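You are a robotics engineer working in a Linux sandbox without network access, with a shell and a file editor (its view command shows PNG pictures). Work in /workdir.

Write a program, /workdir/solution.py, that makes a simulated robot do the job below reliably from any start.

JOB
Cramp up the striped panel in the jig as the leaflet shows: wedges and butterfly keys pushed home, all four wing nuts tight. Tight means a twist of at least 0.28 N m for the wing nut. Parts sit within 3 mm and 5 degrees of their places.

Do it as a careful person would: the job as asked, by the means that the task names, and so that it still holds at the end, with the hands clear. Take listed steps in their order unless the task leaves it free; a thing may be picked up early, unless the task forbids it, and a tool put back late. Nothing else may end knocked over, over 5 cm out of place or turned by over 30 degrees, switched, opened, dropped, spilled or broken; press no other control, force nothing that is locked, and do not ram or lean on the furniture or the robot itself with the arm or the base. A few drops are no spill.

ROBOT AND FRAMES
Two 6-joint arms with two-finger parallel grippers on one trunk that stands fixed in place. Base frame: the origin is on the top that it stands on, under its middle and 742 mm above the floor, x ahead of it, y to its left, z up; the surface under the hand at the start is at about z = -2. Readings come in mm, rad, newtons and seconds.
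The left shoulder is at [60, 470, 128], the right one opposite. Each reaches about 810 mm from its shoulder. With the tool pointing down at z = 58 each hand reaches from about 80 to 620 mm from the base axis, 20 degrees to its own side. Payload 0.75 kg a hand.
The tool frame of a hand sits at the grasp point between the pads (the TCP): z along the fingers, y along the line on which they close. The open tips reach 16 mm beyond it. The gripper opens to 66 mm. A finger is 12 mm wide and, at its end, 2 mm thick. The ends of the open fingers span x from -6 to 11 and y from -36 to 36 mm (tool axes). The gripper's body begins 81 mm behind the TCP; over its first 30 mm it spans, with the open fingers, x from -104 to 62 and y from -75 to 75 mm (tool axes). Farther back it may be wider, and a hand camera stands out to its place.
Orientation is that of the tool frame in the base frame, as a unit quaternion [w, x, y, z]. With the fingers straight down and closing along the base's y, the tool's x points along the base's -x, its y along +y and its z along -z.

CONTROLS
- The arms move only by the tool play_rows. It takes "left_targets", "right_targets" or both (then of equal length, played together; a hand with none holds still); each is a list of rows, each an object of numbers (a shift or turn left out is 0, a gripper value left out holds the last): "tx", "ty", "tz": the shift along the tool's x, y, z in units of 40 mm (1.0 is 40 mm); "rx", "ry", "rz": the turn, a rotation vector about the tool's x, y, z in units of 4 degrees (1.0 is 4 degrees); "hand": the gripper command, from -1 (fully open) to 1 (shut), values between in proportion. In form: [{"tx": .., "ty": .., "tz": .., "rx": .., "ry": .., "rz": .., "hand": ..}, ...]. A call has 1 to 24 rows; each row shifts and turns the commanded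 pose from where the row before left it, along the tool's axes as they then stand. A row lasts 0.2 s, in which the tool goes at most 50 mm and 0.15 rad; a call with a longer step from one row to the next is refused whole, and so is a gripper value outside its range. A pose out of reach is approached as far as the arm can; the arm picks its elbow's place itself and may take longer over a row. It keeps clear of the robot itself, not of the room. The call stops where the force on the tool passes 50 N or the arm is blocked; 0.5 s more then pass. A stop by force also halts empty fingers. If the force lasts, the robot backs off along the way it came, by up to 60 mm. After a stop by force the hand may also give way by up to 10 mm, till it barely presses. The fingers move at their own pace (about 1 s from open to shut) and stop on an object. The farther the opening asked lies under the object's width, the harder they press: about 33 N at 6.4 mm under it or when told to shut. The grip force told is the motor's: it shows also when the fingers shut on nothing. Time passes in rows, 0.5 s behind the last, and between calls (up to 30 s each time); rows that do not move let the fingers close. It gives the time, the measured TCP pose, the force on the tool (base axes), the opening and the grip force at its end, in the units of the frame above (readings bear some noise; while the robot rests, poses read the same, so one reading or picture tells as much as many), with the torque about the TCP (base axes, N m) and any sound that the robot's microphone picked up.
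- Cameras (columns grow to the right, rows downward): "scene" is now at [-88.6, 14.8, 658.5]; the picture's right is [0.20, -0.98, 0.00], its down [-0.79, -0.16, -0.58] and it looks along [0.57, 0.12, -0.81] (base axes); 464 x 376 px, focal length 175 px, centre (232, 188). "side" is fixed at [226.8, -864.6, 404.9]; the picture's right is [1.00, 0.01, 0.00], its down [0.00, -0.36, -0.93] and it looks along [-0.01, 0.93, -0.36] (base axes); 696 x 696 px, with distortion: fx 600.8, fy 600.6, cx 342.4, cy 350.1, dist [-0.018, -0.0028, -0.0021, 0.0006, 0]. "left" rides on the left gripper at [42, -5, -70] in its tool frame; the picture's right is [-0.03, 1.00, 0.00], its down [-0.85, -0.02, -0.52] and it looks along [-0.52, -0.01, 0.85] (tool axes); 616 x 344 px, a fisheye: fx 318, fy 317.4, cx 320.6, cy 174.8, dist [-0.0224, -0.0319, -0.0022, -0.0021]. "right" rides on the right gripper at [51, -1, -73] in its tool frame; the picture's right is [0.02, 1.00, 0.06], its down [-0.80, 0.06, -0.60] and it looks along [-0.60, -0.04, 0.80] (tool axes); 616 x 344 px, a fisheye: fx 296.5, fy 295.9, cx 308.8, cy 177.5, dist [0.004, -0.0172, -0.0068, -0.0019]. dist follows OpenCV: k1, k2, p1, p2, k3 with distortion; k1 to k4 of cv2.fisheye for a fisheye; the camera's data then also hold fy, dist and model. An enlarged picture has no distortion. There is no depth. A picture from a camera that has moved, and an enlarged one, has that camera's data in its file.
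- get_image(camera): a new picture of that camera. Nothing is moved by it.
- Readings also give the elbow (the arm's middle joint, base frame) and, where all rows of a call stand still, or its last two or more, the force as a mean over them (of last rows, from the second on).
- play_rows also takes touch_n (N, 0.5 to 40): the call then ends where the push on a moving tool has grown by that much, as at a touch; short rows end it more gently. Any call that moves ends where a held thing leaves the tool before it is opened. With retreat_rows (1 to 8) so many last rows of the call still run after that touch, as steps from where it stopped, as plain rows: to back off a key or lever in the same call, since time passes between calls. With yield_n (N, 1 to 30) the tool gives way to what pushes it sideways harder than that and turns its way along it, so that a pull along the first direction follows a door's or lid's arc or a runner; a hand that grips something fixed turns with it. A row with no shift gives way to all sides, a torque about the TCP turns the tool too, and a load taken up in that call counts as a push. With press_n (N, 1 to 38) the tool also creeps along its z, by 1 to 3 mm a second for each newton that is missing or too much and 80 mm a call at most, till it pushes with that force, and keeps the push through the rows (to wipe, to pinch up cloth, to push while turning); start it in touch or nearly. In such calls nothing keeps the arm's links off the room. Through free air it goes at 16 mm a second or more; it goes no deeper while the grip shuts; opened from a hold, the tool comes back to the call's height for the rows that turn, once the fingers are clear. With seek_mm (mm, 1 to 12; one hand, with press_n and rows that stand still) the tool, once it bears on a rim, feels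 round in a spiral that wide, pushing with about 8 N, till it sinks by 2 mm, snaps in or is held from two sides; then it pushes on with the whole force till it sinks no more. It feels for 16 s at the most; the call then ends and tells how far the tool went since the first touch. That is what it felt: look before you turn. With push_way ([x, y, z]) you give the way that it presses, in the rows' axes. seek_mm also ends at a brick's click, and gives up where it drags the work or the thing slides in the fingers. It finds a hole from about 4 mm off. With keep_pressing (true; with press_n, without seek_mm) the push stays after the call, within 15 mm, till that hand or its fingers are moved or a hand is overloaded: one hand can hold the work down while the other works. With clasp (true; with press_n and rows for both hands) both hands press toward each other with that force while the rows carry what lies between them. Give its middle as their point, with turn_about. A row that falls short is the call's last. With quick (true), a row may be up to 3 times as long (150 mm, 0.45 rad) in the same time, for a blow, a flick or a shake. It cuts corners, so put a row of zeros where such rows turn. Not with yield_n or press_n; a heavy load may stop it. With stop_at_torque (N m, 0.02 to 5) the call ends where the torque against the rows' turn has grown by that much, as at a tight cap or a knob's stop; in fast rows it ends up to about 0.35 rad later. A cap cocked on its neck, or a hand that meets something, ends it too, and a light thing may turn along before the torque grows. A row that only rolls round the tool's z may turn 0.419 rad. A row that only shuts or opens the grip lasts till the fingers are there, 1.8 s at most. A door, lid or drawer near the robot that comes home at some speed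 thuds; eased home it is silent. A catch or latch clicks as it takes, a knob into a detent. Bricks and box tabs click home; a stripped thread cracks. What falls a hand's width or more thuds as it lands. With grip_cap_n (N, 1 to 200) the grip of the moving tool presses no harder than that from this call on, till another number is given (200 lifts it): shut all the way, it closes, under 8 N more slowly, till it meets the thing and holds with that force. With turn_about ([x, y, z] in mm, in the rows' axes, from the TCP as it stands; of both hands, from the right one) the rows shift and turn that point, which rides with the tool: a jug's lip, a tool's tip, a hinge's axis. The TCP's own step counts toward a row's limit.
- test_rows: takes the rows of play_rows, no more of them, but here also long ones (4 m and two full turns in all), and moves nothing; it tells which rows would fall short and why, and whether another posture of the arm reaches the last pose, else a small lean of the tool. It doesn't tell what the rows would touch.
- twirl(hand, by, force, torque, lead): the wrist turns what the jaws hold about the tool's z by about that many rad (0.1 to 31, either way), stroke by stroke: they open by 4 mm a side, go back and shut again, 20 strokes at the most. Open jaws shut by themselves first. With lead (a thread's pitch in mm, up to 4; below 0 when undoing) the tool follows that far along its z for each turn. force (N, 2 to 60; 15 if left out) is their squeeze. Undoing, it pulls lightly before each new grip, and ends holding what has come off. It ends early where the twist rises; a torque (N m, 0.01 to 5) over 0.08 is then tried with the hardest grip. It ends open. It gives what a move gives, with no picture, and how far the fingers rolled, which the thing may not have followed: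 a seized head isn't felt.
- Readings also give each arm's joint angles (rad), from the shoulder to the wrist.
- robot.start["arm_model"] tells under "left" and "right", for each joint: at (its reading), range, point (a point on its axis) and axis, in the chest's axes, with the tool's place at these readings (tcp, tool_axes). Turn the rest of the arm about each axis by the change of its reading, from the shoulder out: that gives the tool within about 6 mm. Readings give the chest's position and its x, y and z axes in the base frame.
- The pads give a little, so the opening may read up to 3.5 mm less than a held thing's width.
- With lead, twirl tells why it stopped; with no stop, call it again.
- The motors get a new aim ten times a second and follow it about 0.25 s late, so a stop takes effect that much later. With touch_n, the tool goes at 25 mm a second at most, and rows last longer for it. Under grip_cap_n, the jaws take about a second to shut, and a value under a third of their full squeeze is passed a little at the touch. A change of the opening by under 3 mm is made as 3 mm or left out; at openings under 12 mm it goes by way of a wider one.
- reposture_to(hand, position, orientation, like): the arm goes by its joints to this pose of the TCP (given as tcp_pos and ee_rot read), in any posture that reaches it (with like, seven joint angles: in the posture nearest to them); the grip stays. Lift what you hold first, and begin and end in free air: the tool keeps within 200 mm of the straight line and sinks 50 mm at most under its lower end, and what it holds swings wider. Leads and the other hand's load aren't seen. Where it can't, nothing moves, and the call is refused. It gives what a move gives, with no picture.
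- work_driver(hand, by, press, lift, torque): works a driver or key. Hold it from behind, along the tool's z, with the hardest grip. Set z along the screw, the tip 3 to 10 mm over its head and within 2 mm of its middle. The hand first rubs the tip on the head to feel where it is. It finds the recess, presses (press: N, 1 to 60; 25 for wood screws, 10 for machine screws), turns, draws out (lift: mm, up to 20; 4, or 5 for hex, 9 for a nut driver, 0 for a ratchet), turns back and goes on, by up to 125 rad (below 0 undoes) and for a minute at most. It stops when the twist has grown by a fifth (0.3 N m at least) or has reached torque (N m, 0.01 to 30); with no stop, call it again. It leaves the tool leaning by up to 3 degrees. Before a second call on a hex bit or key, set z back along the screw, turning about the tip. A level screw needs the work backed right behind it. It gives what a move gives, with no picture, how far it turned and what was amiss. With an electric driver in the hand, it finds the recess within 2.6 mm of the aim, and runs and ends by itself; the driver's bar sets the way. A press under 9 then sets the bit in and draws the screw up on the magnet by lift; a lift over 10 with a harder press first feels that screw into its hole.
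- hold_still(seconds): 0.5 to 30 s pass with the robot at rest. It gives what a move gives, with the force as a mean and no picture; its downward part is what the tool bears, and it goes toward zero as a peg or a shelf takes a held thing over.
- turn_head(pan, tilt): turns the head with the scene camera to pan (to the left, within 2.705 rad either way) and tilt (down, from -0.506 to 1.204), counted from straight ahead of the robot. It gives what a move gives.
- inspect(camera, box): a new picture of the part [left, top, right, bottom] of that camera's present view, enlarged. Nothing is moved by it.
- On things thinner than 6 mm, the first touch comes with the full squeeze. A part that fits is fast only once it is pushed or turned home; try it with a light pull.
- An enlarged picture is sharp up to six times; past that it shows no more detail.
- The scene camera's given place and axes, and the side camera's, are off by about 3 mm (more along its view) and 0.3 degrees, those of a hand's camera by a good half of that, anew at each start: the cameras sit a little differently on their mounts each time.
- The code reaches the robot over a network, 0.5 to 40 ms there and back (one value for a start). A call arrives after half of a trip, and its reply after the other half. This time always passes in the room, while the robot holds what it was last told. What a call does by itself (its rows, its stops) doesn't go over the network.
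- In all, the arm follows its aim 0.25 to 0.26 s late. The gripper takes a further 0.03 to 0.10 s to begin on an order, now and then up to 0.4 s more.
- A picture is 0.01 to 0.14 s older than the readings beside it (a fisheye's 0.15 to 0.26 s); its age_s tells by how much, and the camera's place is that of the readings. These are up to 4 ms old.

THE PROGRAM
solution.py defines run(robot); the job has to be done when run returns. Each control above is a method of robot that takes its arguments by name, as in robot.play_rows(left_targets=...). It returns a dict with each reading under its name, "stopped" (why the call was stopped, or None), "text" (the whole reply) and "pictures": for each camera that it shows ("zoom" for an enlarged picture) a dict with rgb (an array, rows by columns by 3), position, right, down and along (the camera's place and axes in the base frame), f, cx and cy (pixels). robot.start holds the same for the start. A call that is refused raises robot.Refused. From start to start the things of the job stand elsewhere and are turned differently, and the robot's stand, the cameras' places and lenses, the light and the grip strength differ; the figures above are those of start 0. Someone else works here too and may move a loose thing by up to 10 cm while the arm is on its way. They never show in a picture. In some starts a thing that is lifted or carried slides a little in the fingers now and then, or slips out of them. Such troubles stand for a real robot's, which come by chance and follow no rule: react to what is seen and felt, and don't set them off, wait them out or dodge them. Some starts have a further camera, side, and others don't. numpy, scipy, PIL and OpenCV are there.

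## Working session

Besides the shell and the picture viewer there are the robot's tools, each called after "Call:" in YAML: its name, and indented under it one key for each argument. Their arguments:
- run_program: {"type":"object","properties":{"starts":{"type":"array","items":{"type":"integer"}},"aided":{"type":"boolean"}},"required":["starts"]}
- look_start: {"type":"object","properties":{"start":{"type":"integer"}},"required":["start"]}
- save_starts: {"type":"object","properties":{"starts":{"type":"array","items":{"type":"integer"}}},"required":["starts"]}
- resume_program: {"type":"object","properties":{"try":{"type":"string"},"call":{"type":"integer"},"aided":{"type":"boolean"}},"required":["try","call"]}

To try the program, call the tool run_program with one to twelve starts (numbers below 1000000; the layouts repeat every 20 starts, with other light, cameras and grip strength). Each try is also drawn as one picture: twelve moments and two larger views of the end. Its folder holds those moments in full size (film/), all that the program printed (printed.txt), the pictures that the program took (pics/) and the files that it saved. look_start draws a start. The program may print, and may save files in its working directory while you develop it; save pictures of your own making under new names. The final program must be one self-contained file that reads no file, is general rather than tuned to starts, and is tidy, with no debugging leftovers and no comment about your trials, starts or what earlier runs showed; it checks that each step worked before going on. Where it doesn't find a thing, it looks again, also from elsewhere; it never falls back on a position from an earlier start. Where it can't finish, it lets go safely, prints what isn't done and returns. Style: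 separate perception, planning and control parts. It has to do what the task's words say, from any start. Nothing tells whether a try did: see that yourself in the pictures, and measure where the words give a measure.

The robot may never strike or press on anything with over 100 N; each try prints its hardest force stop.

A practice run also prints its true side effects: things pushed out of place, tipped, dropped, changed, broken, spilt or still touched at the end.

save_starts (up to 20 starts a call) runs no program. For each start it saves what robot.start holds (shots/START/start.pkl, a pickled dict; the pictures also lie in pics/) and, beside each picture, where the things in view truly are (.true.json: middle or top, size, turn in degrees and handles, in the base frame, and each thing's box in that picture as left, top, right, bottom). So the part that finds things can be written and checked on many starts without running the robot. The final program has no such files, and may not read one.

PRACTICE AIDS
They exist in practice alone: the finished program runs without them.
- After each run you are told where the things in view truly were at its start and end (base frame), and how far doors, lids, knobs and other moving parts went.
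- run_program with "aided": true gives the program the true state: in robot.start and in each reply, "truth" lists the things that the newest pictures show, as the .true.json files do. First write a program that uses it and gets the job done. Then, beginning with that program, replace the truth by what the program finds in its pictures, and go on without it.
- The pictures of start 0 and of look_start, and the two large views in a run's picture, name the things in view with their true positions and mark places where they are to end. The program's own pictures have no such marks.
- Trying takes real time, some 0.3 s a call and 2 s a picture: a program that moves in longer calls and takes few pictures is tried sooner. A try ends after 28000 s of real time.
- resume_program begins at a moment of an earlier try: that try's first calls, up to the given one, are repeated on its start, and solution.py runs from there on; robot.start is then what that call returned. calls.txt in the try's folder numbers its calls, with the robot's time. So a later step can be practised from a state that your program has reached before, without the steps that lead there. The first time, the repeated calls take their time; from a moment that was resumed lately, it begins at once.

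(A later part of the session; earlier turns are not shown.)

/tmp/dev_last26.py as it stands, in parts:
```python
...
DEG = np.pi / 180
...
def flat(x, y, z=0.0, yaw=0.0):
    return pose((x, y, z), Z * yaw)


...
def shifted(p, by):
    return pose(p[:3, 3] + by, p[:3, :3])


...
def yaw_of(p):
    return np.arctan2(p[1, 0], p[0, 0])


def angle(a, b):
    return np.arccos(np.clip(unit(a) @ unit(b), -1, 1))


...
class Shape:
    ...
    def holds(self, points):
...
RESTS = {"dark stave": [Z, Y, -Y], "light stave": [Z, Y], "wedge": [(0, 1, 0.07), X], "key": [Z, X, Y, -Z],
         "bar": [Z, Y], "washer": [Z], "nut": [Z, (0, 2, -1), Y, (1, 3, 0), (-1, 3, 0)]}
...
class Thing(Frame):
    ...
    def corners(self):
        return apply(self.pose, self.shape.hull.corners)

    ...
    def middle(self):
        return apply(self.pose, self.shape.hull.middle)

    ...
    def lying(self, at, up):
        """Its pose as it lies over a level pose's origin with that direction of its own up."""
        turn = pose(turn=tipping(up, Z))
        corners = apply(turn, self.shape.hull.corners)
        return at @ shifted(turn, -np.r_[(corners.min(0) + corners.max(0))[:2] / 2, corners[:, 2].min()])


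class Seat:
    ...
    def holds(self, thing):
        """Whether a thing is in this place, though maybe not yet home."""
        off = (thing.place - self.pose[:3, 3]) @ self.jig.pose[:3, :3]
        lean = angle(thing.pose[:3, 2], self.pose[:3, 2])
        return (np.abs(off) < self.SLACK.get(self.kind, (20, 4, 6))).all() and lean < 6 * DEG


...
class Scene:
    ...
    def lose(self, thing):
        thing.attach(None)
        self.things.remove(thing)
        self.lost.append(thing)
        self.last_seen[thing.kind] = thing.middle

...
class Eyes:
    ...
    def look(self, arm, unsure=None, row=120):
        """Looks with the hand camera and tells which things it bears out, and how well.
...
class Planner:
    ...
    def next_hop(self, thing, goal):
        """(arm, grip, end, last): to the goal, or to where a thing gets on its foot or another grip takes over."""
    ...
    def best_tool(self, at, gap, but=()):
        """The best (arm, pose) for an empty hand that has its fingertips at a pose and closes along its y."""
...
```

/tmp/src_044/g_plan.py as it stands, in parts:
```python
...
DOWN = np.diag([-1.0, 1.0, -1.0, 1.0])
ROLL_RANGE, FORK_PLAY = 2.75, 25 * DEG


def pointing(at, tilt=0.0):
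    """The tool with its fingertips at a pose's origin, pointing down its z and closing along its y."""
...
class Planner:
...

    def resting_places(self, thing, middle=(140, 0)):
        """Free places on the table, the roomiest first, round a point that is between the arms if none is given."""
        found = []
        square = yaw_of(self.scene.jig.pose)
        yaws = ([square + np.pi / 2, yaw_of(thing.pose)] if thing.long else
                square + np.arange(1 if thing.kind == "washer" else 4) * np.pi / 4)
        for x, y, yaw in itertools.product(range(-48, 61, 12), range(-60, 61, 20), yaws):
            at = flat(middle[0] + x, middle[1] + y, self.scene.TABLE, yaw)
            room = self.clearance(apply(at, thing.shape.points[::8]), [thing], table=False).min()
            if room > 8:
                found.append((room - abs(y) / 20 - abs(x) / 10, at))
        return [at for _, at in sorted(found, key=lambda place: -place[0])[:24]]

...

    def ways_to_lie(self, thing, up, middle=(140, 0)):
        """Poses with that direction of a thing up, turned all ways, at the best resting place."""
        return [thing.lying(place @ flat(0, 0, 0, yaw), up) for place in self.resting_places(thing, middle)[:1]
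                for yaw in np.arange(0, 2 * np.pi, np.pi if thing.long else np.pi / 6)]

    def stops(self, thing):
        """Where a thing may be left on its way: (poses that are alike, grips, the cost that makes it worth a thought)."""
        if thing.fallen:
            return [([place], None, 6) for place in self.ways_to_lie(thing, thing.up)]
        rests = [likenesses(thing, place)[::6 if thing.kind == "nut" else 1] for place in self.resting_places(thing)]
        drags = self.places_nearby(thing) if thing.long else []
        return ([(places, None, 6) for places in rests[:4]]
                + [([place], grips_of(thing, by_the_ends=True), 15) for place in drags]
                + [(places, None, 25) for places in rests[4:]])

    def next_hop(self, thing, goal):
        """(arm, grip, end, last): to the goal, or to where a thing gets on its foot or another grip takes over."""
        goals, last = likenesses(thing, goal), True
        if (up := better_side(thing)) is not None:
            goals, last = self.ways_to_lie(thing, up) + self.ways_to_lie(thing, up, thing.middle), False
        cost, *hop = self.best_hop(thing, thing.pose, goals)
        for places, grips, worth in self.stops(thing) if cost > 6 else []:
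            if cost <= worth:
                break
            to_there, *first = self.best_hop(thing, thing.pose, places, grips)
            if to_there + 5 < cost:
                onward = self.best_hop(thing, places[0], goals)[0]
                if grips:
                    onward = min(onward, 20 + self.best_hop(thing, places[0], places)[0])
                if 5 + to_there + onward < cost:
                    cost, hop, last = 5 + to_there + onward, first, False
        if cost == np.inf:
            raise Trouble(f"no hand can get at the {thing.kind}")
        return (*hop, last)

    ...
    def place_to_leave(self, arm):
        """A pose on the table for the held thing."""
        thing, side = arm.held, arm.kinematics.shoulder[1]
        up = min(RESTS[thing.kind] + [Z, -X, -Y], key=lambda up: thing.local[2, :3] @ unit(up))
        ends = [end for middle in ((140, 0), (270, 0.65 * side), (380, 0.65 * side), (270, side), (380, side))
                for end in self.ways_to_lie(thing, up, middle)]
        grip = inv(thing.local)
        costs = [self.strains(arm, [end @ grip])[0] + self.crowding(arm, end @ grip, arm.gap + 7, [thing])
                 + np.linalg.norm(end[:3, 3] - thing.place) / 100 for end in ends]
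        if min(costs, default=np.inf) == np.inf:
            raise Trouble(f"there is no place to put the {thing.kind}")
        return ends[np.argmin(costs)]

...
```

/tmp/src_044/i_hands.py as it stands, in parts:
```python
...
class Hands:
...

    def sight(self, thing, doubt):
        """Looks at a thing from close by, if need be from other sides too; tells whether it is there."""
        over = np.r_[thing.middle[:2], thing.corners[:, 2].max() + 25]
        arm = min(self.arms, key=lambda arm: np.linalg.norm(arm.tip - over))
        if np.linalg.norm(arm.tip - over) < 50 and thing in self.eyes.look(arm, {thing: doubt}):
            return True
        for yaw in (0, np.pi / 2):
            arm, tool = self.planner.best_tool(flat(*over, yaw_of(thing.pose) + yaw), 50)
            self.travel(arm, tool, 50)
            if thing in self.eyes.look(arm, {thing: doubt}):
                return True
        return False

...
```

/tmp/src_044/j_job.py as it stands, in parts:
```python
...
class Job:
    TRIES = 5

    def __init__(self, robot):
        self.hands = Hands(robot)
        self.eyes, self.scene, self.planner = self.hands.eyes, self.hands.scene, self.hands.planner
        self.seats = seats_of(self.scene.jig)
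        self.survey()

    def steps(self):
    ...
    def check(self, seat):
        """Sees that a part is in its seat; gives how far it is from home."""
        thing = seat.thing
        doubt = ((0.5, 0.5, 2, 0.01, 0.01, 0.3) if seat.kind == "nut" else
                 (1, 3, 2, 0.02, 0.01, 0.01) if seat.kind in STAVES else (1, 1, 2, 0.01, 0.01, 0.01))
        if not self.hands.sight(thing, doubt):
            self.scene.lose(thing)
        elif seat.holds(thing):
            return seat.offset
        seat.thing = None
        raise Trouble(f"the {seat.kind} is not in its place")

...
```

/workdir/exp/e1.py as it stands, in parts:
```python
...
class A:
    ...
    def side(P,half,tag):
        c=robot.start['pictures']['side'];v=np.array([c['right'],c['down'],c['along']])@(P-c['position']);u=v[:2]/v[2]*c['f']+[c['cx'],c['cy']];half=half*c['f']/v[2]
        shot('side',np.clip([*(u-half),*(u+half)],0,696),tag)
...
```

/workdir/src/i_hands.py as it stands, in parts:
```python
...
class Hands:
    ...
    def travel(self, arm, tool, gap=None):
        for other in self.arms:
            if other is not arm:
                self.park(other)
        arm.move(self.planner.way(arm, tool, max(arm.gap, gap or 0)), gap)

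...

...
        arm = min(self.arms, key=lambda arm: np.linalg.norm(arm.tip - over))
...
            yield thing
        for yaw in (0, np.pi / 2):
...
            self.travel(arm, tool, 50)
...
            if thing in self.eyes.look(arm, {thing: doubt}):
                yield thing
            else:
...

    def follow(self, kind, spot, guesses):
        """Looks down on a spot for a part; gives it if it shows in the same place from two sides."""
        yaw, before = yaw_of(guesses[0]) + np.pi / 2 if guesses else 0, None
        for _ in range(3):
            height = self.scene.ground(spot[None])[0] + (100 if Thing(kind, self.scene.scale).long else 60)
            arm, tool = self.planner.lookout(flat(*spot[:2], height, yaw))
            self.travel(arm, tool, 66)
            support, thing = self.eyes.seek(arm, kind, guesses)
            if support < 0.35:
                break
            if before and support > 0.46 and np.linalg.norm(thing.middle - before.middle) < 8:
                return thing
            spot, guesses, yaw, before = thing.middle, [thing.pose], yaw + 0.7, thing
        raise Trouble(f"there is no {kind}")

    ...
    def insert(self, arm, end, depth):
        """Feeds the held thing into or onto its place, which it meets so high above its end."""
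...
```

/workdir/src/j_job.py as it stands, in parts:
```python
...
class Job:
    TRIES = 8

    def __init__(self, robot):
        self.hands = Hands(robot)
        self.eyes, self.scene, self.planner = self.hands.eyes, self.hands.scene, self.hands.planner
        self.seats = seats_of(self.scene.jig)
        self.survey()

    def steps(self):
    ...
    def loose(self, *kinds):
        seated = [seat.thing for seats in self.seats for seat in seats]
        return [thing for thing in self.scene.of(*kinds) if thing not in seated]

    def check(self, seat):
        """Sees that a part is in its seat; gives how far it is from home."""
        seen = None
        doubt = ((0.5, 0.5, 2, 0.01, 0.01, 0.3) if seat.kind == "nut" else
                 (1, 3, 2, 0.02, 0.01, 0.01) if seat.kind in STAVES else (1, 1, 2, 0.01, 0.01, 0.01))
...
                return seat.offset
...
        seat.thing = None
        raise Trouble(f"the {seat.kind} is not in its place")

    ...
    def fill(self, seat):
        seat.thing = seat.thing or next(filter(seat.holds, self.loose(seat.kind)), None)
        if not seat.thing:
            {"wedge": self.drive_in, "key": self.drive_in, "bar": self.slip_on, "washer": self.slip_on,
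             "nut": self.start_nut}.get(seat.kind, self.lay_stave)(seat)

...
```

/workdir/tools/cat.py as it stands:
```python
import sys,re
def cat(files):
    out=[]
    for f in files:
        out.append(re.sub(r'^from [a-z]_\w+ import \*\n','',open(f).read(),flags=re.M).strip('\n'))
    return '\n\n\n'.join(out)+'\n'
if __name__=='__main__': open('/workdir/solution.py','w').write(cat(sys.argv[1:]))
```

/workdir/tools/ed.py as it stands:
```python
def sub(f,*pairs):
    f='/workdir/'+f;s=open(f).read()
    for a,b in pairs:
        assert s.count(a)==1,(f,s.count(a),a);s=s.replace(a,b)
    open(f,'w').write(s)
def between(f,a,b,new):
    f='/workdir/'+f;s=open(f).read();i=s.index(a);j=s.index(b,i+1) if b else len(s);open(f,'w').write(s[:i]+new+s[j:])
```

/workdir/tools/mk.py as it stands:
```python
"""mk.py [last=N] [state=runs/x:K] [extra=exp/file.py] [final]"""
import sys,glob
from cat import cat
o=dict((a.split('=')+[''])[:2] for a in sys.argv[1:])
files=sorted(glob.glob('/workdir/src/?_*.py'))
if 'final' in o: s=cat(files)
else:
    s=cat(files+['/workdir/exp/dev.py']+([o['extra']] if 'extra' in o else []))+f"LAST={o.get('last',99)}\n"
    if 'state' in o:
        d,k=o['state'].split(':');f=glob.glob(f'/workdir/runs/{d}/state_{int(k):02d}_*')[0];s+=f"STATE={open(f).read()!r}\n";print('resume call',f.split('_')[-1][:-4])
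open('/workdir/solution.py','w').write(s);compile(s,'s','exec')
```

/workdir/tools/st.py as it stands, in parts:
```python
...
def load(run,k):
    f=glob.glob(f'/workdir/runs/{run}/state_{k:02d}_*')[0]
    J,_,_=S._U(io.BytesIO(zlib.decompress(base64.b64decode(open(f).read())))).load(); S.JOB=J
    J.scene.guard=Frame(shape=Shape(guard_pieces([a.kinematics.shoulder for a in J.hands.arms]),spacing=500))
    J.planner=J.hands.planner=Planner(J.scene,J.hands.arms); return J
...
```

View /workdir/view/a.png

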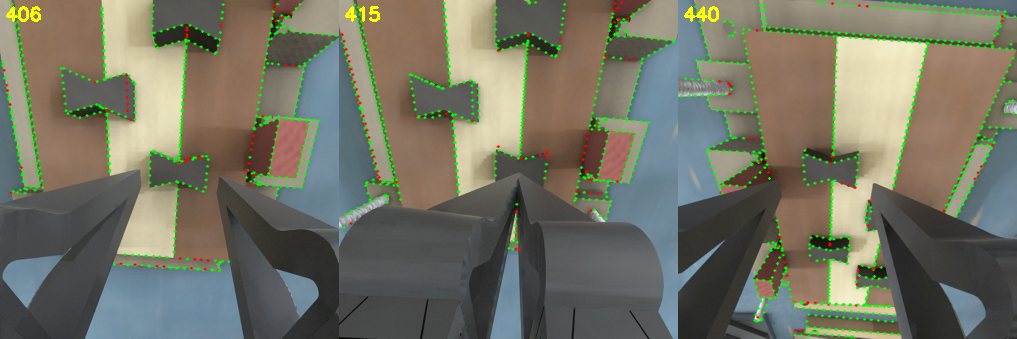

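```bash
cd /workdir && grep -n "sight(" src/*.py tools/*.py | grep -v "^tools/t" ; python - <<'E'
import sys; sys.path.insert(0,'tools')
from ed import *
between('src/i_hands.py','    def sight(self','    def follow(','''    def sightings(self, thing, doubt):
        """Looks at a thing from close by, from one side after another; yields it each time that it is made out."""
        before, over = thing.pose, np.r_[thing.middle[:2], thing.corners[:, 2].max() + 25]
        arm = min(self.arms, key=lambda arm: np.linalg.norm(arm.tip - over))
        if np.linalg.norm(arm.tip - over) < 50 and arm.gap > 15 and thing in self.eyes.look(arm, {thing: doubt}):
            yield thing
        for yaw in (0, np.pi / 2):
            arm, tool = self.planner.best_tool(flat(*over, yaw_of(before) + yaw), 50)
            self.travel(arm, tool, 50)
            last, thing.pose = thing.pose, before
            if thing in self.eyes.look(arm, {thing: doubt}):
                yield thing
            else:
                thing.pose = last

''')
sub('src/j_job.py',('''        if not self.hands.sight(thing, doubt):
            self.scene.lose(thing)
        elif seat.holds(thing):
            return seat.offset
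        seat.thing = None
''','''        for seen in self.hands.sightings(seat.thing, doubt):
            if seat.holds(seen):
                return seat.offset
        if not seen:
            self.scene.lose(seat.thing)
        seat.thing = None
'''),('''        thing = seat.thing
        doubt = ((0.5''','''        seen = None
        doubt = ((0.5'''),('TRIES = 5','TRIES = 8'))
E
grep -n "sight" tools/mk.py tools/*.py | head; python tools/mk.py; cat > /tmp/t4.py <<'E'
import sys; sys.path.insert(0,'/workdir/tools')
from st import *
S.log=lambda *a:None
J=load('045_start166',25); sc=J.scene; P=J.planner
nut=J.loose('nut')[0]; seat=J.seats[5][3]; goal=shifted(seat.pose,5*Z)
for xy in ((158,0),(114,-93)):
  for up in RESTS['nut'][1:]:
    out=[]
    for yaw in range(0,360,30):
        nut.pose=nut.lying(flat(*xy,sc.TABLE,yaw*DEG),up)
        try:
            a,g,e,l=P.next_hop(nut,goal); out.append(f'{a.side[0]}{round(angle(e[:3,2],Z)/DEG)}')
        except Trouble: out.append('X')
    print(xy,up,round(angle(nut.up,Z)/DEG),*out,flush=True)
E
time python /tmp/t4.py
```

```text
src/i_hands.py:51:    def sight(self, thing, doubt):
src/j_job.py:89:        if not self.hands.sight(thing, doubt):
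TROUBLE 0 no hand can get at the nut
TROUBLE 0 no hand can get at the nut
TROUBLE 0 no hand can get at the nut
TROUBLE 0 no hand can get at the nut
TROUBLE 0 no hand can get at the nut
(158, 0) (0, 2, -1) 117 X X X l117 l117 r117 X l33 X l117 l117 r33
TROUBLE 0 no hand can get at the nut
TROUBLE 0 no hand can get at the nut
TROUBLE 0 no hand can get at the nut
TROUBLE 0 no hand can get at the nut
(158, 0) [0. 1. 0.] 90 X l90 X l90 l90 r90 X l33 X l33 l90 r33
TROUBLE 0 no hand can get at the nut
TROUBLE 0 no hand can get at the nut
TROUBLE 0 no hand can get at the nut
TROUBLE 0 no hand can get at the nut
TROUBLE 0 no hand can get at the nut
(158, 0) (1, 3, 0) 90 l33 X X X l90 l90 l90 X X l33 l33 l33
TROUBLE 0 no hand can get at the nut
TROUBLE 0 no hand can get at the nut
TROUBLE 0 no hand can get at the nut
TROUBLE 0 no hand can get at the nut
TROUBLE 0 no hand can get at the nut
TROUBLE 0 no hand can get at the nut
(158, 0) (-1, 3, 0) 90 X X X l90 X l90 X X l90 l90 l90 l90
(114, -93) (0, 2, -1) 117 r33 l117 l117 l117 l117 r117 l117 l117 l117 l117 r33 r33
(114, -93) [0. 1. 0.] 90 r33 r33 r33 r33 r33 l33 r90 l33 l90 r33 r33 r33
(114, -93) (1, 3, 0) 90 r33 r33 r33 r33 r33 r33 l33 l90 l90 l90 r33 r33
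(114, -93) (-1, 3, 0) 90 r33 r33 r33 r33 l33 l33 l90 l90 l90 r33 r33 r33
real	2m59.395s
user	3m0.038s
sys	0m0.256s
```

```bash
cd /workdir && python - <<'E'
import sys; sys.path.insert(0,'tools')
from ed import *
sub('src/g_plan.py',('''    def ways_to_lie(self, thing, up, middle=(140, 0)):
        """Poses with that direction of a thing up, turned all ways, at the best resting place."""
        return [thing.lying(place @ flat(0, 0, 0, yaw), up) for place in self.resting_places(thing, middle)[:1]
                for yaw in np.arange(0, 2 * np.pi, np.pi if thing.long else np.pi / 6)]
''','''    def ways_to_lie(self, thing, up, middles):
        """Poses with that direction of a thing up, turned all ways, at the best resting place round each point."""
        return [thing.lying(place @ flat(0, 0, 0, yaw), up)
                for middle in middles for place in self.resting_places(thing, middle)[:1]
                for yaw in np.arange(0, 2 * np.pi, np.pi if thing.long else np.pi / 6)]
'''),('''self.ways_to_lie(thing, thing.up)]''','''self.ways_to_lie(thing, thing.up, CLEARINGS)]'''),
('''self.ways_to_lie(thing, up) + self.ways_to_lie(thing, up, thing.middle), False''','''self.ways_to_lie(thing, up, [*CLEARINGS, thing.middle]), False'''),
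('''        ends = [end for middle in ((140, 0), (270, 0.65 * side), (380, 0.65 * side), (270, side), (380, side))
                for end in self.ways_to_lie(thing, up, middle)]
''','''        ends = self.ways_to_lie(thing, up, [BETWEEN_THE_ARMS, *itertools.product((270, 380), (0.65 * side, side))])
'''),('''    def resting_places(self, thing, middle=(140, 0)):
        """Free places on the table, the roomiest first, round a point that is between the arms if none is given."""
''','''    def resting_places(self, thing, middle=BETWEEN_THE_ARMS):
        """Free places on the table round a point, the roomiest first."""
'''),('''ROLL_RANGE, FORK_PLAY = 2.75, 25 * DEG
''','''ROLL_RANGE, FORK_PLAY = 2.75, 25 * DEG
BETWEEN_THE_ARMS = (140, 0)
CLEARINGS = [BETWEEN_THE_ARMS, (380, 330), (380, -330)]
'''))
E
python tools/mk.py; sed -i 's/for xy in ((158,0),(114,-93)):/for xy in ((158,0),):/; s/{round(angle(e\[:3,2\],Z)\/DEG)}/{round(angle(e[:3,2],Z)\/DEG)}@{e[1,3]:.0f}/' /tmp/t4.py; time python /tmp/t4.py | grep -v TROUBLE
```

```text
(158, 0) (0, 2, -1) 117 X l117@323 X l117@323 l117@337 l117@323 X l33@327 X l117@337 l117@323 r33@-333
(158, 0) [0. 1. 0.] 90 X l90@339 X l90@321 l90@339 l90@321 X l33@333 X l90@339 l33@327 r33@-333
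(158, 0) (1, 3, 0) 90 l33@333 X X l90@319 l90@341 l90@319 l90@319 X X l33@333 l33@333 l33@333
(158, 0) (-1, 3, 0) 90 X X l90@318 l90@342 l90@318 l90@318 X X l33@334 l90@318 l33@334 l90@342
real	3m40.242s
user	3m40.773s
sys	0m0.202s
```

```bash
cd /workdir && cat exp/drop.py; cat tools/mk.py | head -60
```

```text
_DROPS = None
@_wrap(Hands, 'carry')
def _(old, self, arm, at):
    global _DROPS, _RNG
    if _DROPS is None:
        _RNG = np.random.default_rng(int(abs(self.scene.jig.place[1]) * 100) + SEED); _DROPS = {k for k in PARTS if _RNG.random() < CHANCE.get(k, 0)}
    if arm.held.kind in _DROPS:
        _DROPS.remove(arm.held.kind); way = self.planner.way(arm, at @ inv(arm.held.local), arm.gap)
        for o in self.arms:
            if o is not arm: self.park(o)
        qs = [q for a, b in itertools.pairwise([arm.joints] + way) for q in arm.line(a, b, 0.7)]; n = _RNG.integers(1, len(qs)); qs = qs[:n] + [qs[n]] * 3
        print('DROP', BOT.n, arm.held.kind, (arm.calibration.tool(qs[-1]) @ arm.held.local)[:3, 3].round()); log('DROP')
        with contextlib.suppress(Trouble): arm.play(qs, [0] * (n - 1) + [arm.gap + 8] * 4)
        with contextlib.suppress(Trouble): self.lift(arm, 10); arm.set_gap(0)
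        raise Trouble('dropped')
    return old(self, arm, at)
@_wrap(Job, 'attempt')
def _(old, self, step, seat):
    try: old(self, step, seat)
    except Trouble:
        if seat.kind in STAVES + ['bar']: raise
        print('GIVEUP', BOT.n, seat.kind); self.withdraw(seat); PARTS[seat.kind] = len(self.scene.of(seat.kind))
Job.TRIES = 4
SEED = 0
CHANCE = {'dark stave': .2, 'light stave': .2, 'wedge': .8, 'key': 1, 'bar': .4, 'washer': 1, 'nut': 1}
"""mk.py [last=N] [state=runs/x:K] [extra=exp/file.py] [final]"""
import sys,glob
from cat import cat
o=dict((a.split('=')+[''])[:2] for a in sys.argv[1:])
files=sorted(glob.glob('/workdir/src/?_*.py'))
if 'final' in o: s=cat(files)
else:
    s=cat(files+['/workdir/exp/dev.py']+([o['extra']] if 'extra' in o else []))+f"LAST={o.get('last',99)}\n"
    if 'state' in o:
        d,k=o['state'].split(':');f=glob.glob(f'/workdir/runs/{d}/state_{int(k):02d}_*')[0];s+=f"STATE={open(f).read()!r}\n";print('resume call',f.split('_')[-1][:-4])
open('/workdir/solution.py','w').write(s);compile(s,'s','exec')
```

```bash
cd /workdir && python - <<'E'
import glob,json,cv2,numpy as np
run='044_start166'
calls=[l.split() for l in open(f'/workdir/runs/{run}/calls.txt')]
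fs=sorted(glob.glob(f'/workdir/runs/{run}/pics/*_zoom.png'))
pc=[int(c[0]) for c in calls if c[3]=='inspect']
F=dict(zip(pc,fs)); ims=[]
for n in (724,731,736,695,700,702):
    im=cv2.imread(F[n]); im=im[260:420,210:390]; im=cv2.resize((255*(im/255)**.6).astype(np.uint8),None,fx=2.5,fy=2.5,interpolation=cv2.INTER_CUBIC); cv2.putText(im,str(n),(4,18),0,.6,(0,255,255),2); ims.append(im)
cv2.imwrite('/workdir/view/a.png',np.vstack([np.hstack(ims[:3]),np.hstack(ims[3:])]))
E
```

```text
(no output)
```

View /workdir/view/a.png

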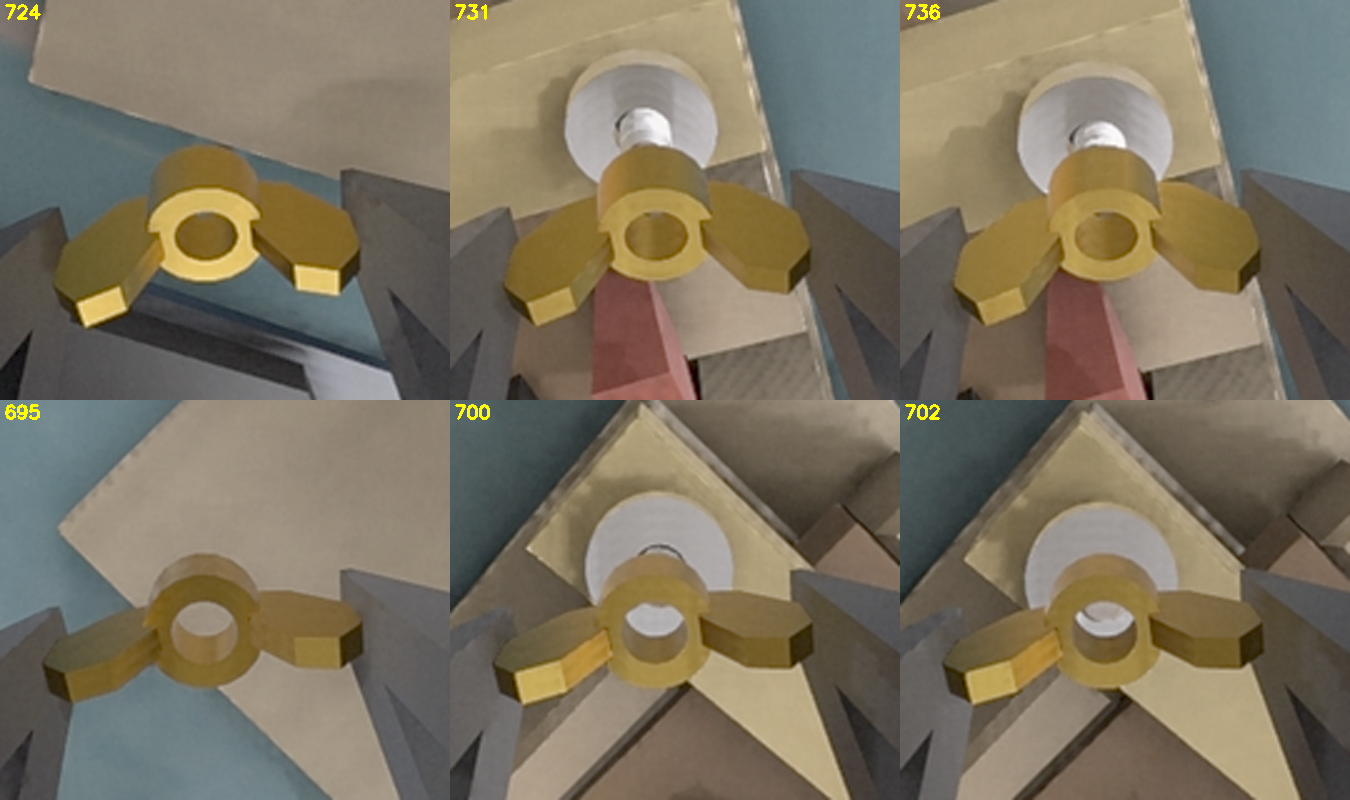

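```bash
cd /workdir && sed -e 's/^Job.TRIES = 4/Job.TRIES = 8/' -e 's/^SEED = 0/SEED = 3/' -e "s/^CHANCE = .*/CHANCE = {'wedge': .5, 'key': 1, 'washer': .3, 'nut': 1}/" exp/drop.py > exp/drop2.py && python tools/mk.py last=26 extra=exp/drop2.py
```

```text
(no output)
```

Call:
run_program:
  starts: [161,163,166,168,170,164]

```text
start 161: the program ran to its end; ended at 2167 s after 1217 calls; force stops 0; side effects: none; picture: runs/047_start161/film.png
truly, at the start (base frame, mm): dark stave middle [122.0, 174.0, 0.0], turned -90.0 degrees; light stave middle [411.0, 310.0, 0.0], turned -91.0 degrees; dark stave middle [274.0, 276.0, 0.0], turned -68.0 degrees; butterfly key middle [476.0, 26.0, 2.0], turned -87.0 degrees; butterfly key middle [453.0, 123.0, 2.0], turned -104.0 degrees; butterfly key middle [551.0, 273.0, 2.0], turned -116.0 degrees; butterfly key middle [494.0, 281.0, 2.0], turned -90.0 degrees; clamping bar middle [355.0, -298.0, 2.0], turned -7.0 degrees; clamping bar middle [365.0, -397.0, 2.0], turned -8.0 degrees; red wedge middle [448.0, -522.0, 35.0], turned 75.0 degrees; red wedge middle [431.0, -584.0, 35.0], turned 75.0 degrees; thick washer middle [341.0, -494.0, 10.0], turned 62.0 degrees; thick washer middle [325.0, -556.0, 10.0], turned 72.0 degrees; thick washer middle [394.0, -508.0, 10.0], turned 66.0 degrees; thick washer middle [378.0, -570.0, 10.0], turned 74.0 degrees; wing nut middle [225.0, -470.0, 10.0], turned 138.0 degrees
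truly, at the end (base frame, mm): dark stave middle [278.0, -98.0, 32.0], turned -92.0 degrees; light stave middle [327.0, -100.0, 32.0], turned -92.0 degrees; dark stave middle [376.0, -102.0, 32.0], turned 88.0 degrees; butterfly key middle [305.0, -38.0, 44.0], turned -92.0 degrees; butterfly key middle [350.0, -162.0, 43.0], turned 88.0 degrees; butterfly key middle [302.0, -120.0, 43.0], turned -92.0 degrees; butterfly key middle [353.0, -80.0, 43.0], turned 88.0 degrees; clamping bar middle [322.0, -206.0, 53.0], turned -2.0 degrees; clamping bar middle [331.0, 6.0, 53.0], turned -2.0 degrees; red wedge middle [247.0, -142.0, 43.0], turned 88.0 degrees; red wedge middle [250.0, -53.0, 43.0], turned 88.0 degrees; thick washer middle [423.0, -210.0, 66.0], turned 75.0 degrees; thick washer middle [223.0, -202.0, 66.0], turned -158.0 degrees; thick washer middle [431.0, 1.0, 66.0], turned 145.0 degrees; thick washer middle [231.0, 9.0, 66.0], turned 147.0 degrees; wing nut middle [423.0, -210.0, 84.0], turned -173.0 degrees
DROP 248 key [492. 280.  53.]
TROUBLE 251 dropped
DROP 690 nut [ 387. -368.   99.]
TROUBLE 693 dropped
TROUBLE 726 the nut is not in the fingers
TROUBLE 845 the nut is not in the fingers
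TROUBLE 890 the nut is not in the fingers
TROUBLE 918 the nut is not in the fingers
TROUBLE 954 the right arm was stopped: stopped in row 2 (right hand): the held thing left the tool; the commanded pose is 
TROUBLE 969 no hand can have a look
TROUBLE 1021 no loose nut is to be seen
TROUBLE 1037 no hand can have a look
TROUBLE 1084 no loose nut is to be seen
TROUBLE 1100 no hand can have a look
TROUBLE 1143 no loose nut is to be seen
TROUBLE 1159 no hand can have a look
TROUBLE 1214 no loose nut is to be seen
GIVEUP 1214 nut
DONE 1217 2709

start 163: the program ran to its end; ended at 1253 s after 844 calls; force stops 0; side effects: none; picture: runs/047_start163/film.png
truly, at the start (base frame, mm): dark stave middle [154.0, 161.0, 10.0], turned -93.0 degrees; light stave middle [289.0, 321.0, 10.0], turned -76.0 degrees; dark stave middle [446.0, 258.0, 10.0], turned -102.0 degrees; butterfly key middle [486.0, 56.0, 12.0], turned -50.0 degrees; butterfly key middle [494.0, 130.0, 12.0], turned -80.0 degrees; butterfly key middle [593.0, 264.0, 12.0], turned -69.0 degrees; butterfly key middle [567.0, 174.0, 12.0], turned -88.0 degrees; clamping bar middle [412.0, -287.0, 12.0], turned 0.0 degrees; clamping bar middle [325.0, -370.0, 12.0], turned 7.0 degrees; red wedge middle [458.0, -481.0, 46.0], turned 84.0 degrees; red wedge middle [451.0, -548.0, 46.0], turned 84.0 degrees; thick washer middle [343.0, -469.0, 21.0], turned 77.0 degrees; thick washer middle [336.0, -536.0, 21.0], turned 75.0 degrees; thick washer middle [400.0, -476.0, 21.0], turned -89.0 degrees; thick washer middle [393.0, -542.0, 21.0], turned -77.0 degrees; wing nut middle [223.0, -478.0, 20.0], turned -49.0 degrees
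truly, at the end (base frame, mm): dark stave middle [272.0, -79.0, 43.0], turned -94.0 degrees; light stave middle [323.0, -82.0, 43.0], turned -94.0 degrees; dark stave middle [375.0, -85.0, 43.0], turned 86.0 degrees; butterfly key middle [296.0, -102.0, 55.0], turned -94.0 degrees; butterfly key middle [350.0, -62.0, 55.0], turned -94.0 degrees; butterfly key middle [345.0, -148.0, 55.0], turned -94.0 degrees; butterfly key middle [302.0, -16.0, 55.0], turned -94.0 degrees; clamping bar middle [332.0, 28.0, 65.0], turned 176.0 degrees; clamping bar middle [315.0, -194.0, 65.0], turned -4.0 degrees; red wedge middle [237.0, -125.0, 55.0], turned 86.0 degrees; red wedge middle [243.0, -30.0, 55.0], turned 86.0 degrees; thick washer middle [421.0, -199.0, 79.0], turned 77.0 degrees; thick washer middle [211.0, -187.0, 79.0], turned 15.0 degrees; thick washer middle [436.0, 21.0, 79.0], turned -26.0 degrees; thick washer middle [225.0, 36.0, 79.0], turned 13.0 degrees; wing nut middle [421.0, -200.0, 100.0], turned 7.0 degrees
TROUBLE 219 the key is not where it was
DROP 243 key [436. 209. 123.]
TROUBLE 246 dropped
DROP 606 nut [457. -61. 106.]
TROUBLE 610 dropped
TROUBLE 631 no hand can have a look
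TROUBLE 631 no hand can have a look
TROUBLE 631 no hand can have a look
TROUBLE 652 no hand can have a look
TROUBLE 652 no hand can have a look
TROUBLE 741 no loose nut is to be seen
TROUBLE 764 no hand can get at the nut
TROUBLE 779 no hand can get at the nut
TROUBLE 792 no hand can get at the nut
TROUBLE 805 no hand can get at the nut
TROUBLE 818 no hand can get at the nut
TROUBLE 831 no hand can get at the nut
TROUBLE 844 no hand can get at the nut
GIVEUP 844 nut
DONE 844 1573

start 166: the program ran to its end; ended at 1613 s after 1044 calls; force stops 0; side effects: none; picture: runs/047_start166/film.png
truly, at the start (base frame, mm): dark stave middle [257.0, 272.0, 6.0], turned -123.0 degrees; light stave middle [137.0, 262.0, 6.0], turned -103.0 degrees; dark stave middle [392.0, 283.0, 6.0], turned -112.0 degrees; butterfly key middle [542.0, 144.0, 8.0], turned -57.0 degrees; butterfly key middle [556.0, 218.0, 8.0], turned -115.0 degrees; butterfly key middle [559.0, 265.0, 8.0], turned -83.0 degrees; butterfly key middle [515.0, 323.0, 8.0], turned -68.0 degrees; clamping bar middle [276.0, -269.0, 8.0], turned -8.0 degrees; clamping bar middle [373.0, -352.0, 8.0], turned -9.0 degrees; red wedge middle [455.0, -429.0, 41.0], turned -83.0 degrees; red wedge middle [462.0, -494.0, 41.0], turned 96.0 degrees; thick washer middle [345.0, -442.0, 17.0], turned 80.0 degrees; thick washer middle [352.0, -506.0, 17.0], turned 104.0 degrees; thick washer middle [399.0, -436.0, 17.0], turned -89.0 degrees; thick washer middle [407.0, -500.0, 17.0], turned -89.0 degrees; wing nut middle [223.0, -454.0, 17.0], turned -56.0 degrees
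truly, at the end (base frame, mm): dark stave middle [271.0, -70.0, 38.0], turned -90.0 degrees; light stave middle [321.0, -70.0, 38.0], turned 90.0 degrees; dark stave middle [370.0, -70.0, 38.0], turned 90.0 degrees; butterfly key middle [295.0, -91.0, 50.0], turned -90.0 degrees; butterfly key middle [296.0, -8.0, 50.0], turned -90.0 degrees; butterfly key middle [346.0, -132.0, 50.0], turned 90.0 degrees; butterfly key middle [345.0, -49.0, 50.0], turned 90.0 degrees; clamping bar middle [319.0, -178.0, 59.0], turned 180.0 degrees; clamping bar middle [322.0, 37.0, 59.0], turned 0.0 degrees; red wedge middle [241.0, -25.0, 50.0], turned -90.0 degrees; red wedge middle [241.0, -116.0, 50.0], turned 90.0 degrees; thick washer middle [219.0, -177.0, 73.0], turned -166.0 degrees; thick washer middle [421.0, -178.0, 73.0], turned -53.0 degrees; thick washer middle [219.0, 36.0, 73.0], turned 50.0 degrees; thick washer middle [422.0, 37.0, 73.0], turned -67.0 degrees; wing nut middle [421.0, -177.0, 91.0], turned -170.0 degrees
TROUBLE 39 the dark stave is not where it was
DROP 197 wedge [ 374. -149.  111.]
TROUBLE 200 dropped
TROUBLE 246 the wedge is not where it was
TROUBLE 288 the wedge is not where it was
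DROP 394 key [512. 289. 124.]
TROUBLE 397 dropped
DROP 781 nut [ 498. -314.   83.]
TROUBLE 784 dropped
TROUBLE 815 the nut is not in the fingers
TROUBLE 952 the nut is not in the fingers
TROUBLE 980 the nut is not in the fingers
DONE 1044 1930

start 168: the program ran to its end; ended at 1406 s after 910 calls; force stops 0; side effects: none; picture: runs/047_start168/film.png
truly, at the start (base frame, mm): dark stave middle [270.0, 439.0, 4.0], turned 89.0 degrees; light stave middle [192.0, 458.0, 4.0], turned 87.0 degrees; dark stave middle [376.0, 431.0, 4.0], turned -98.0 degrees; butterfly key middle [465.0, 270.0, 7.0], turned -116.0 degrees; butterfly key middle [463.0, 337.0, 7.0], turned -72.0 degrees; butterfly key middle [440.0, 377.0, 7.0], turned -74.0 degrees; butterfly key middle [454.0, 502.0, 7.0], turned -93.0 degrees; clamping bar middle [364.0, -120.0, 7.0], turned 2.0 degrees; clamping bar middle [240.0, -211.0, 7.0], turned 5.0 degrees; red wedge middle [519.0, -300.0, 44.0], turned 84.0 degrees; red wedge middle [511.0, -371.0, 44.0], turned 84.0 degrees; thick washer middle [395.0, -288.0, 16.0], turned 69.0 degrees; thick washer middle [389.0, -359.0, 16.0], turned 76.0 degrees; thick washer middle [457.0, -294.0, 16.0], turned 69.0 degrees; thick washer middle [449.0, -366.0, 16.0], turned 55.0 degrees; wing nut middle [287.0, -276.0, 16.0], turned -105.0 degrees
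truly, at the end (base frame, mm): dark stave middle [359.0, 81.0, 40.0], turned 92.0 degrees; light stave middle [304.0, 79.0, 40.0], turned 92.0 degrees; dark stave middle [249.0, 77.0, 40.0], turned -88.0 degrees; butterfly key middle [331.0, 103.0, 53.0], turned -88.0 degrees; butterfly key middle [275.0, 147.0, 53.0], turned 92.0 degrees; butterfly key middle [277.0, 55.0, 54.0], turned -88.0 degrees; butterfly key middle [334.0, 11.0, 53.0], turned -88.0 degrees; clamping bar middle [307.0, -40.0, 64.0], turned -178.0 degrees; clamping bar middle [299.0, 199.0, 64.0], turned -178.0 degrees; red wedge middle [214.0, 128.0, 53.0], turned -88.0 degrees; red wedge middle [217.0, 25.0, 53.0], turned 92.0 degrees; thick washer middle [413.0, 203.0, 79.0], turned -47.0 degrees; thick washer middle [188.0, 195.0, 79.0], turned 52.0 degrees; thick washer middle [420.0, -35.0, 79.0], turned -103.0 degrees; thick washer middle [196.0, -43.0, 79.0], turned 95.0 degrees; wing nut middle [196.0, -43.0, 99.0], turned 131.0 degrees
DROP 158 wedge [ 514. -301.  130.]
TROUBLE 161 dropped
DROP 254 key [331.  97. 102.]
TROUBLE 258 dropped
TROUBLE 440 the right arm was stopped: stopped in row 6 (right hand): the held thing left the tool; the commanded pose is 
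TROUBLE 464 the right arm was stopped: stopped in row 24 (right hand): the held thing left the tool; the commanded pose is
DROP 567 washer [ 427. -264.  139.]
TROUBLE 570 dropped
DROP 732 nut [ 261. -372.   63.]
TROUBLE 735 dropped
TROUBLE 813 the right arm was stopped: stopped in row 9 (right hand): the held thing left the tool; the commanded pose is 
TROUBLE 823 the nut is not in its place
DONE 910 1665

start 170: the program ran to its end; ended at 1378 s after 938 calls; force stops 0; side effects: none; picture: runs/047_start170/film.png
truly, at the start (base frame, mm): dark stave middle [94.0, 219.0, 0.0], turned -119.0 degrees; light stave middle [291.0, 221.0, 0.0], turned -105.0 degrees; dark stave middle [402.0, 258.0, 0.0], turned -93.0 degrees; butterfly key middle [539.0, 124.0, 2.0], turned -114.0 degrees; butterfly key middle [439.0, 94.0, 2.0], turned -91.0 degrees; butterfly key middle [467.0, 190.0, 2.0], turned -80.0 degrees; butterfly key middle [499.0, 311.0, 2.0], turned -84.0 degrees; clamping bar middle [343.0, -303.0, 2.0], turned 3.0 degrees; clamping bar middle [311.0, -386.0, 2.0], turned -3.0 degrees; red wedge middle [505.0, -472.0, 36.0], turned 99.0 degrees; red wedge middle [513.0, -538.0, 36.0], turned 97.0 degrees; thick washer middle [393.0, -486.0, 11.0], turned -80.0 degrees; thick washer middle [400.0, -552.0, 11.0], turned 100.0 degrees; thick washer middle [449.0, -479.0, 11.0], turned -59.0 degrees; thick washer middle [456.0, -544.0, 11.0], turned 92.0 degrees; wing nut middle [290.0, -482.0, 11.0], turned 141.0 degrees
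truly, at the end (base frame, mm): dark stave middle [368.0, -105.0, 33.0], turned 88.0 degrees; light stave middle [317.0, -104.0, 33.0], turned 88.0 degrees; dark stave middle [267.0, -102.0, 33.0], turned -92.0 degrees; butterfly key middle [294.0, -40.0, 45.0], turned -92.0 degrees; butterfly key middle [291.0, -124.0, 45.0], turned 88.0 degrees; butterfly key middle [341.0, -168.0, 45.0], turned 88.0 degrees; butterfly key middle [343.0, -83.0, 45.0], turned -92.0 degrees; clamping bar middle [314.0, -212.0, 54.0], turned 178.0 degrees; clamping bar middle [321.0, 5.0, 54.0], turned 178.0 degrees; red wedge middle [237.0, -55.0, 45.0], turned 88.0 degrees; red wedge middle [506.0, -276.0, -4.0], turned 3.0 degrees; thick washer middle [218.0, 7.0, 68.0], turned -27.0 degrees; thick washer middle [415.0, -217.0, 68.0], turned 29.0 degrees; thick washer middle [424.0, 1.0, 68.0], turned 18.0 degrees; thick washer middle [210.0, -209.0, 68.0], turned -27.0 degrees; wing nut middle [416.0, -216.0, 89.0], turned -172.0 degrees
DROP 197 wedge [ 439. -232.  108.]
TROUBLE 201 dropped
TROUBLE 271 no hand can get at the wedge
TROUBLE 286 no hand can get at the wedge
TROUBLE 299 no hand can get at the wedge
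TROUBLE 312 no hand can get at the wedge
TROUBLE 325 no hand can get at the wedge
TROUBLE 338 no hand can get at the wedge
TROUBLE 351 no hand can get at the wedge
TROUBLE 364 no hand can get at the wedge
GIVEUP 364 wedge
DROP 373 key [144.   1. 123.]
TROUBLE 377 dropped
DROP 645 washer [ 466. -513.   81.]
TROUBLE 648 dropped
DROP 799 nut [ 501. -276.  109.]
TROUBLE 803 dropped
DONE 938 1637

start 164: the program ran to its end; ended at 1561 s after 985 calls; force stops 0; side effects: none; picture: runs/047_start164/film.png
truly, at the start (base frame, mm): dark stave middle [285.0, 308.0, 10.0], turned -98.0 degrees; light stave middle [155.0, 224.0, 10.0], turned -95.0 degrees; dark stave middle [382.0, 265.0, 10.0], turned -86.0 degrees; butterfly key middle [529.0, 148.0, 12.0], turned -50.0 degrees; butterfly key middle [552.0, 224.0, 12.0], turned -115.0 degrees; butterfly key middle [582.0, 271.0, 12.0], turned -61.0 degrees; butterfly key middle [478.0, 238.0, 12.0], turned -73.0 degrees; clamping bar middle [348.0, -294.0, 12.0], turned 3.0 degrees; clamping bar middle [348.0, -374.0, 12.0], turned 6.0 degrees; red wedge middle [490.0, -447.0, 48.0], turned 107.0 degrees; red wedge middle [510.0, -514.0, 48.0], turned 107.0 degrees; thick washer middle [374.0, -482.0, 21.0], turned -91.0 degrees; thick washer middle [394.0, -548.0, 21.0], turned -54.0 degrees; thick washer middle [431.0, -465.0, 21.0], turned 82.0 degrees; thick washer middle [451.0, -532.0, 21.0], turned 87.0 degrees; wing nut middle [260.0, -531.0, 21.0], turned 99.0 degrees
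truly, at the end (base frame, mm): dark stave middle [392.0, -79.0, 45.0], turned 92.0 degrees; light stave middle [338.0, -80.0, 45.0], turned 92.0 degrees; dark stave middle [285.0, -82.0, 45.0], turned -88.0 degrees; butterfly key middle [309.0, -14.0, 57.0], turned -88.0 degrees; butterfly key middle [367.0, -147.0, 57.0], turned -88.0 degrees; butterfly key middle [312.0, -104.0, 57.0], turned -88.0 degrees; butterfly key middle [365.0, -57.0, 57.0], turned -88.0 degrees; clamping bar middle [341.0, -198.0, 68.0], turned -178.0 degrees; clamping bar middle [334.0, 35.0, 68.0], turned -178.0 degrees; red wedge middle [250.0, -34.0, 57.0], turned -88.0 degrees; red wedge middle [253.0, -132.0, 57.0], turned 92.0 degrees; thick washer middle [450.0, -194.0, 82.0], turned -109.0 degrees; thick washer middle [225.0, 31.0, 82.0], turned 146.0 degrees; thick washer middle [445.0, 38.0, 82.0], turned -164.0 degrees; thick washer middle [232.0, -199.0, 82.0], turned 134.0 degrees; wing nut middle [225.0, 32.0, 104.0], turned -6.0 degrees
DROP 173 wedge [251. -33. 105.]
TROUBLE 177 dropped
TROUBLE 216 the wedge is not where it was
TROUBLE 275 the right arm was stopped: stopped in row 8 (right hand): the held thing left the tool; the commanded pose is 
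DROP 365 key [457. 205. 121.]
TROUBLE 368 dropped
TROUBLE 664 the right arm was stopped: stopped in row 11 (right hand): the held thing left the tool; the commanded pose is
TROUBLE 773 the right arm was stopped: stopped in row 7 (right hand): the held thing left the tool; the commanded pose is 
DROP 828 nut [ 385. -337.  150.]
TROUBLE 831 dropped
DONE 985 1830
```

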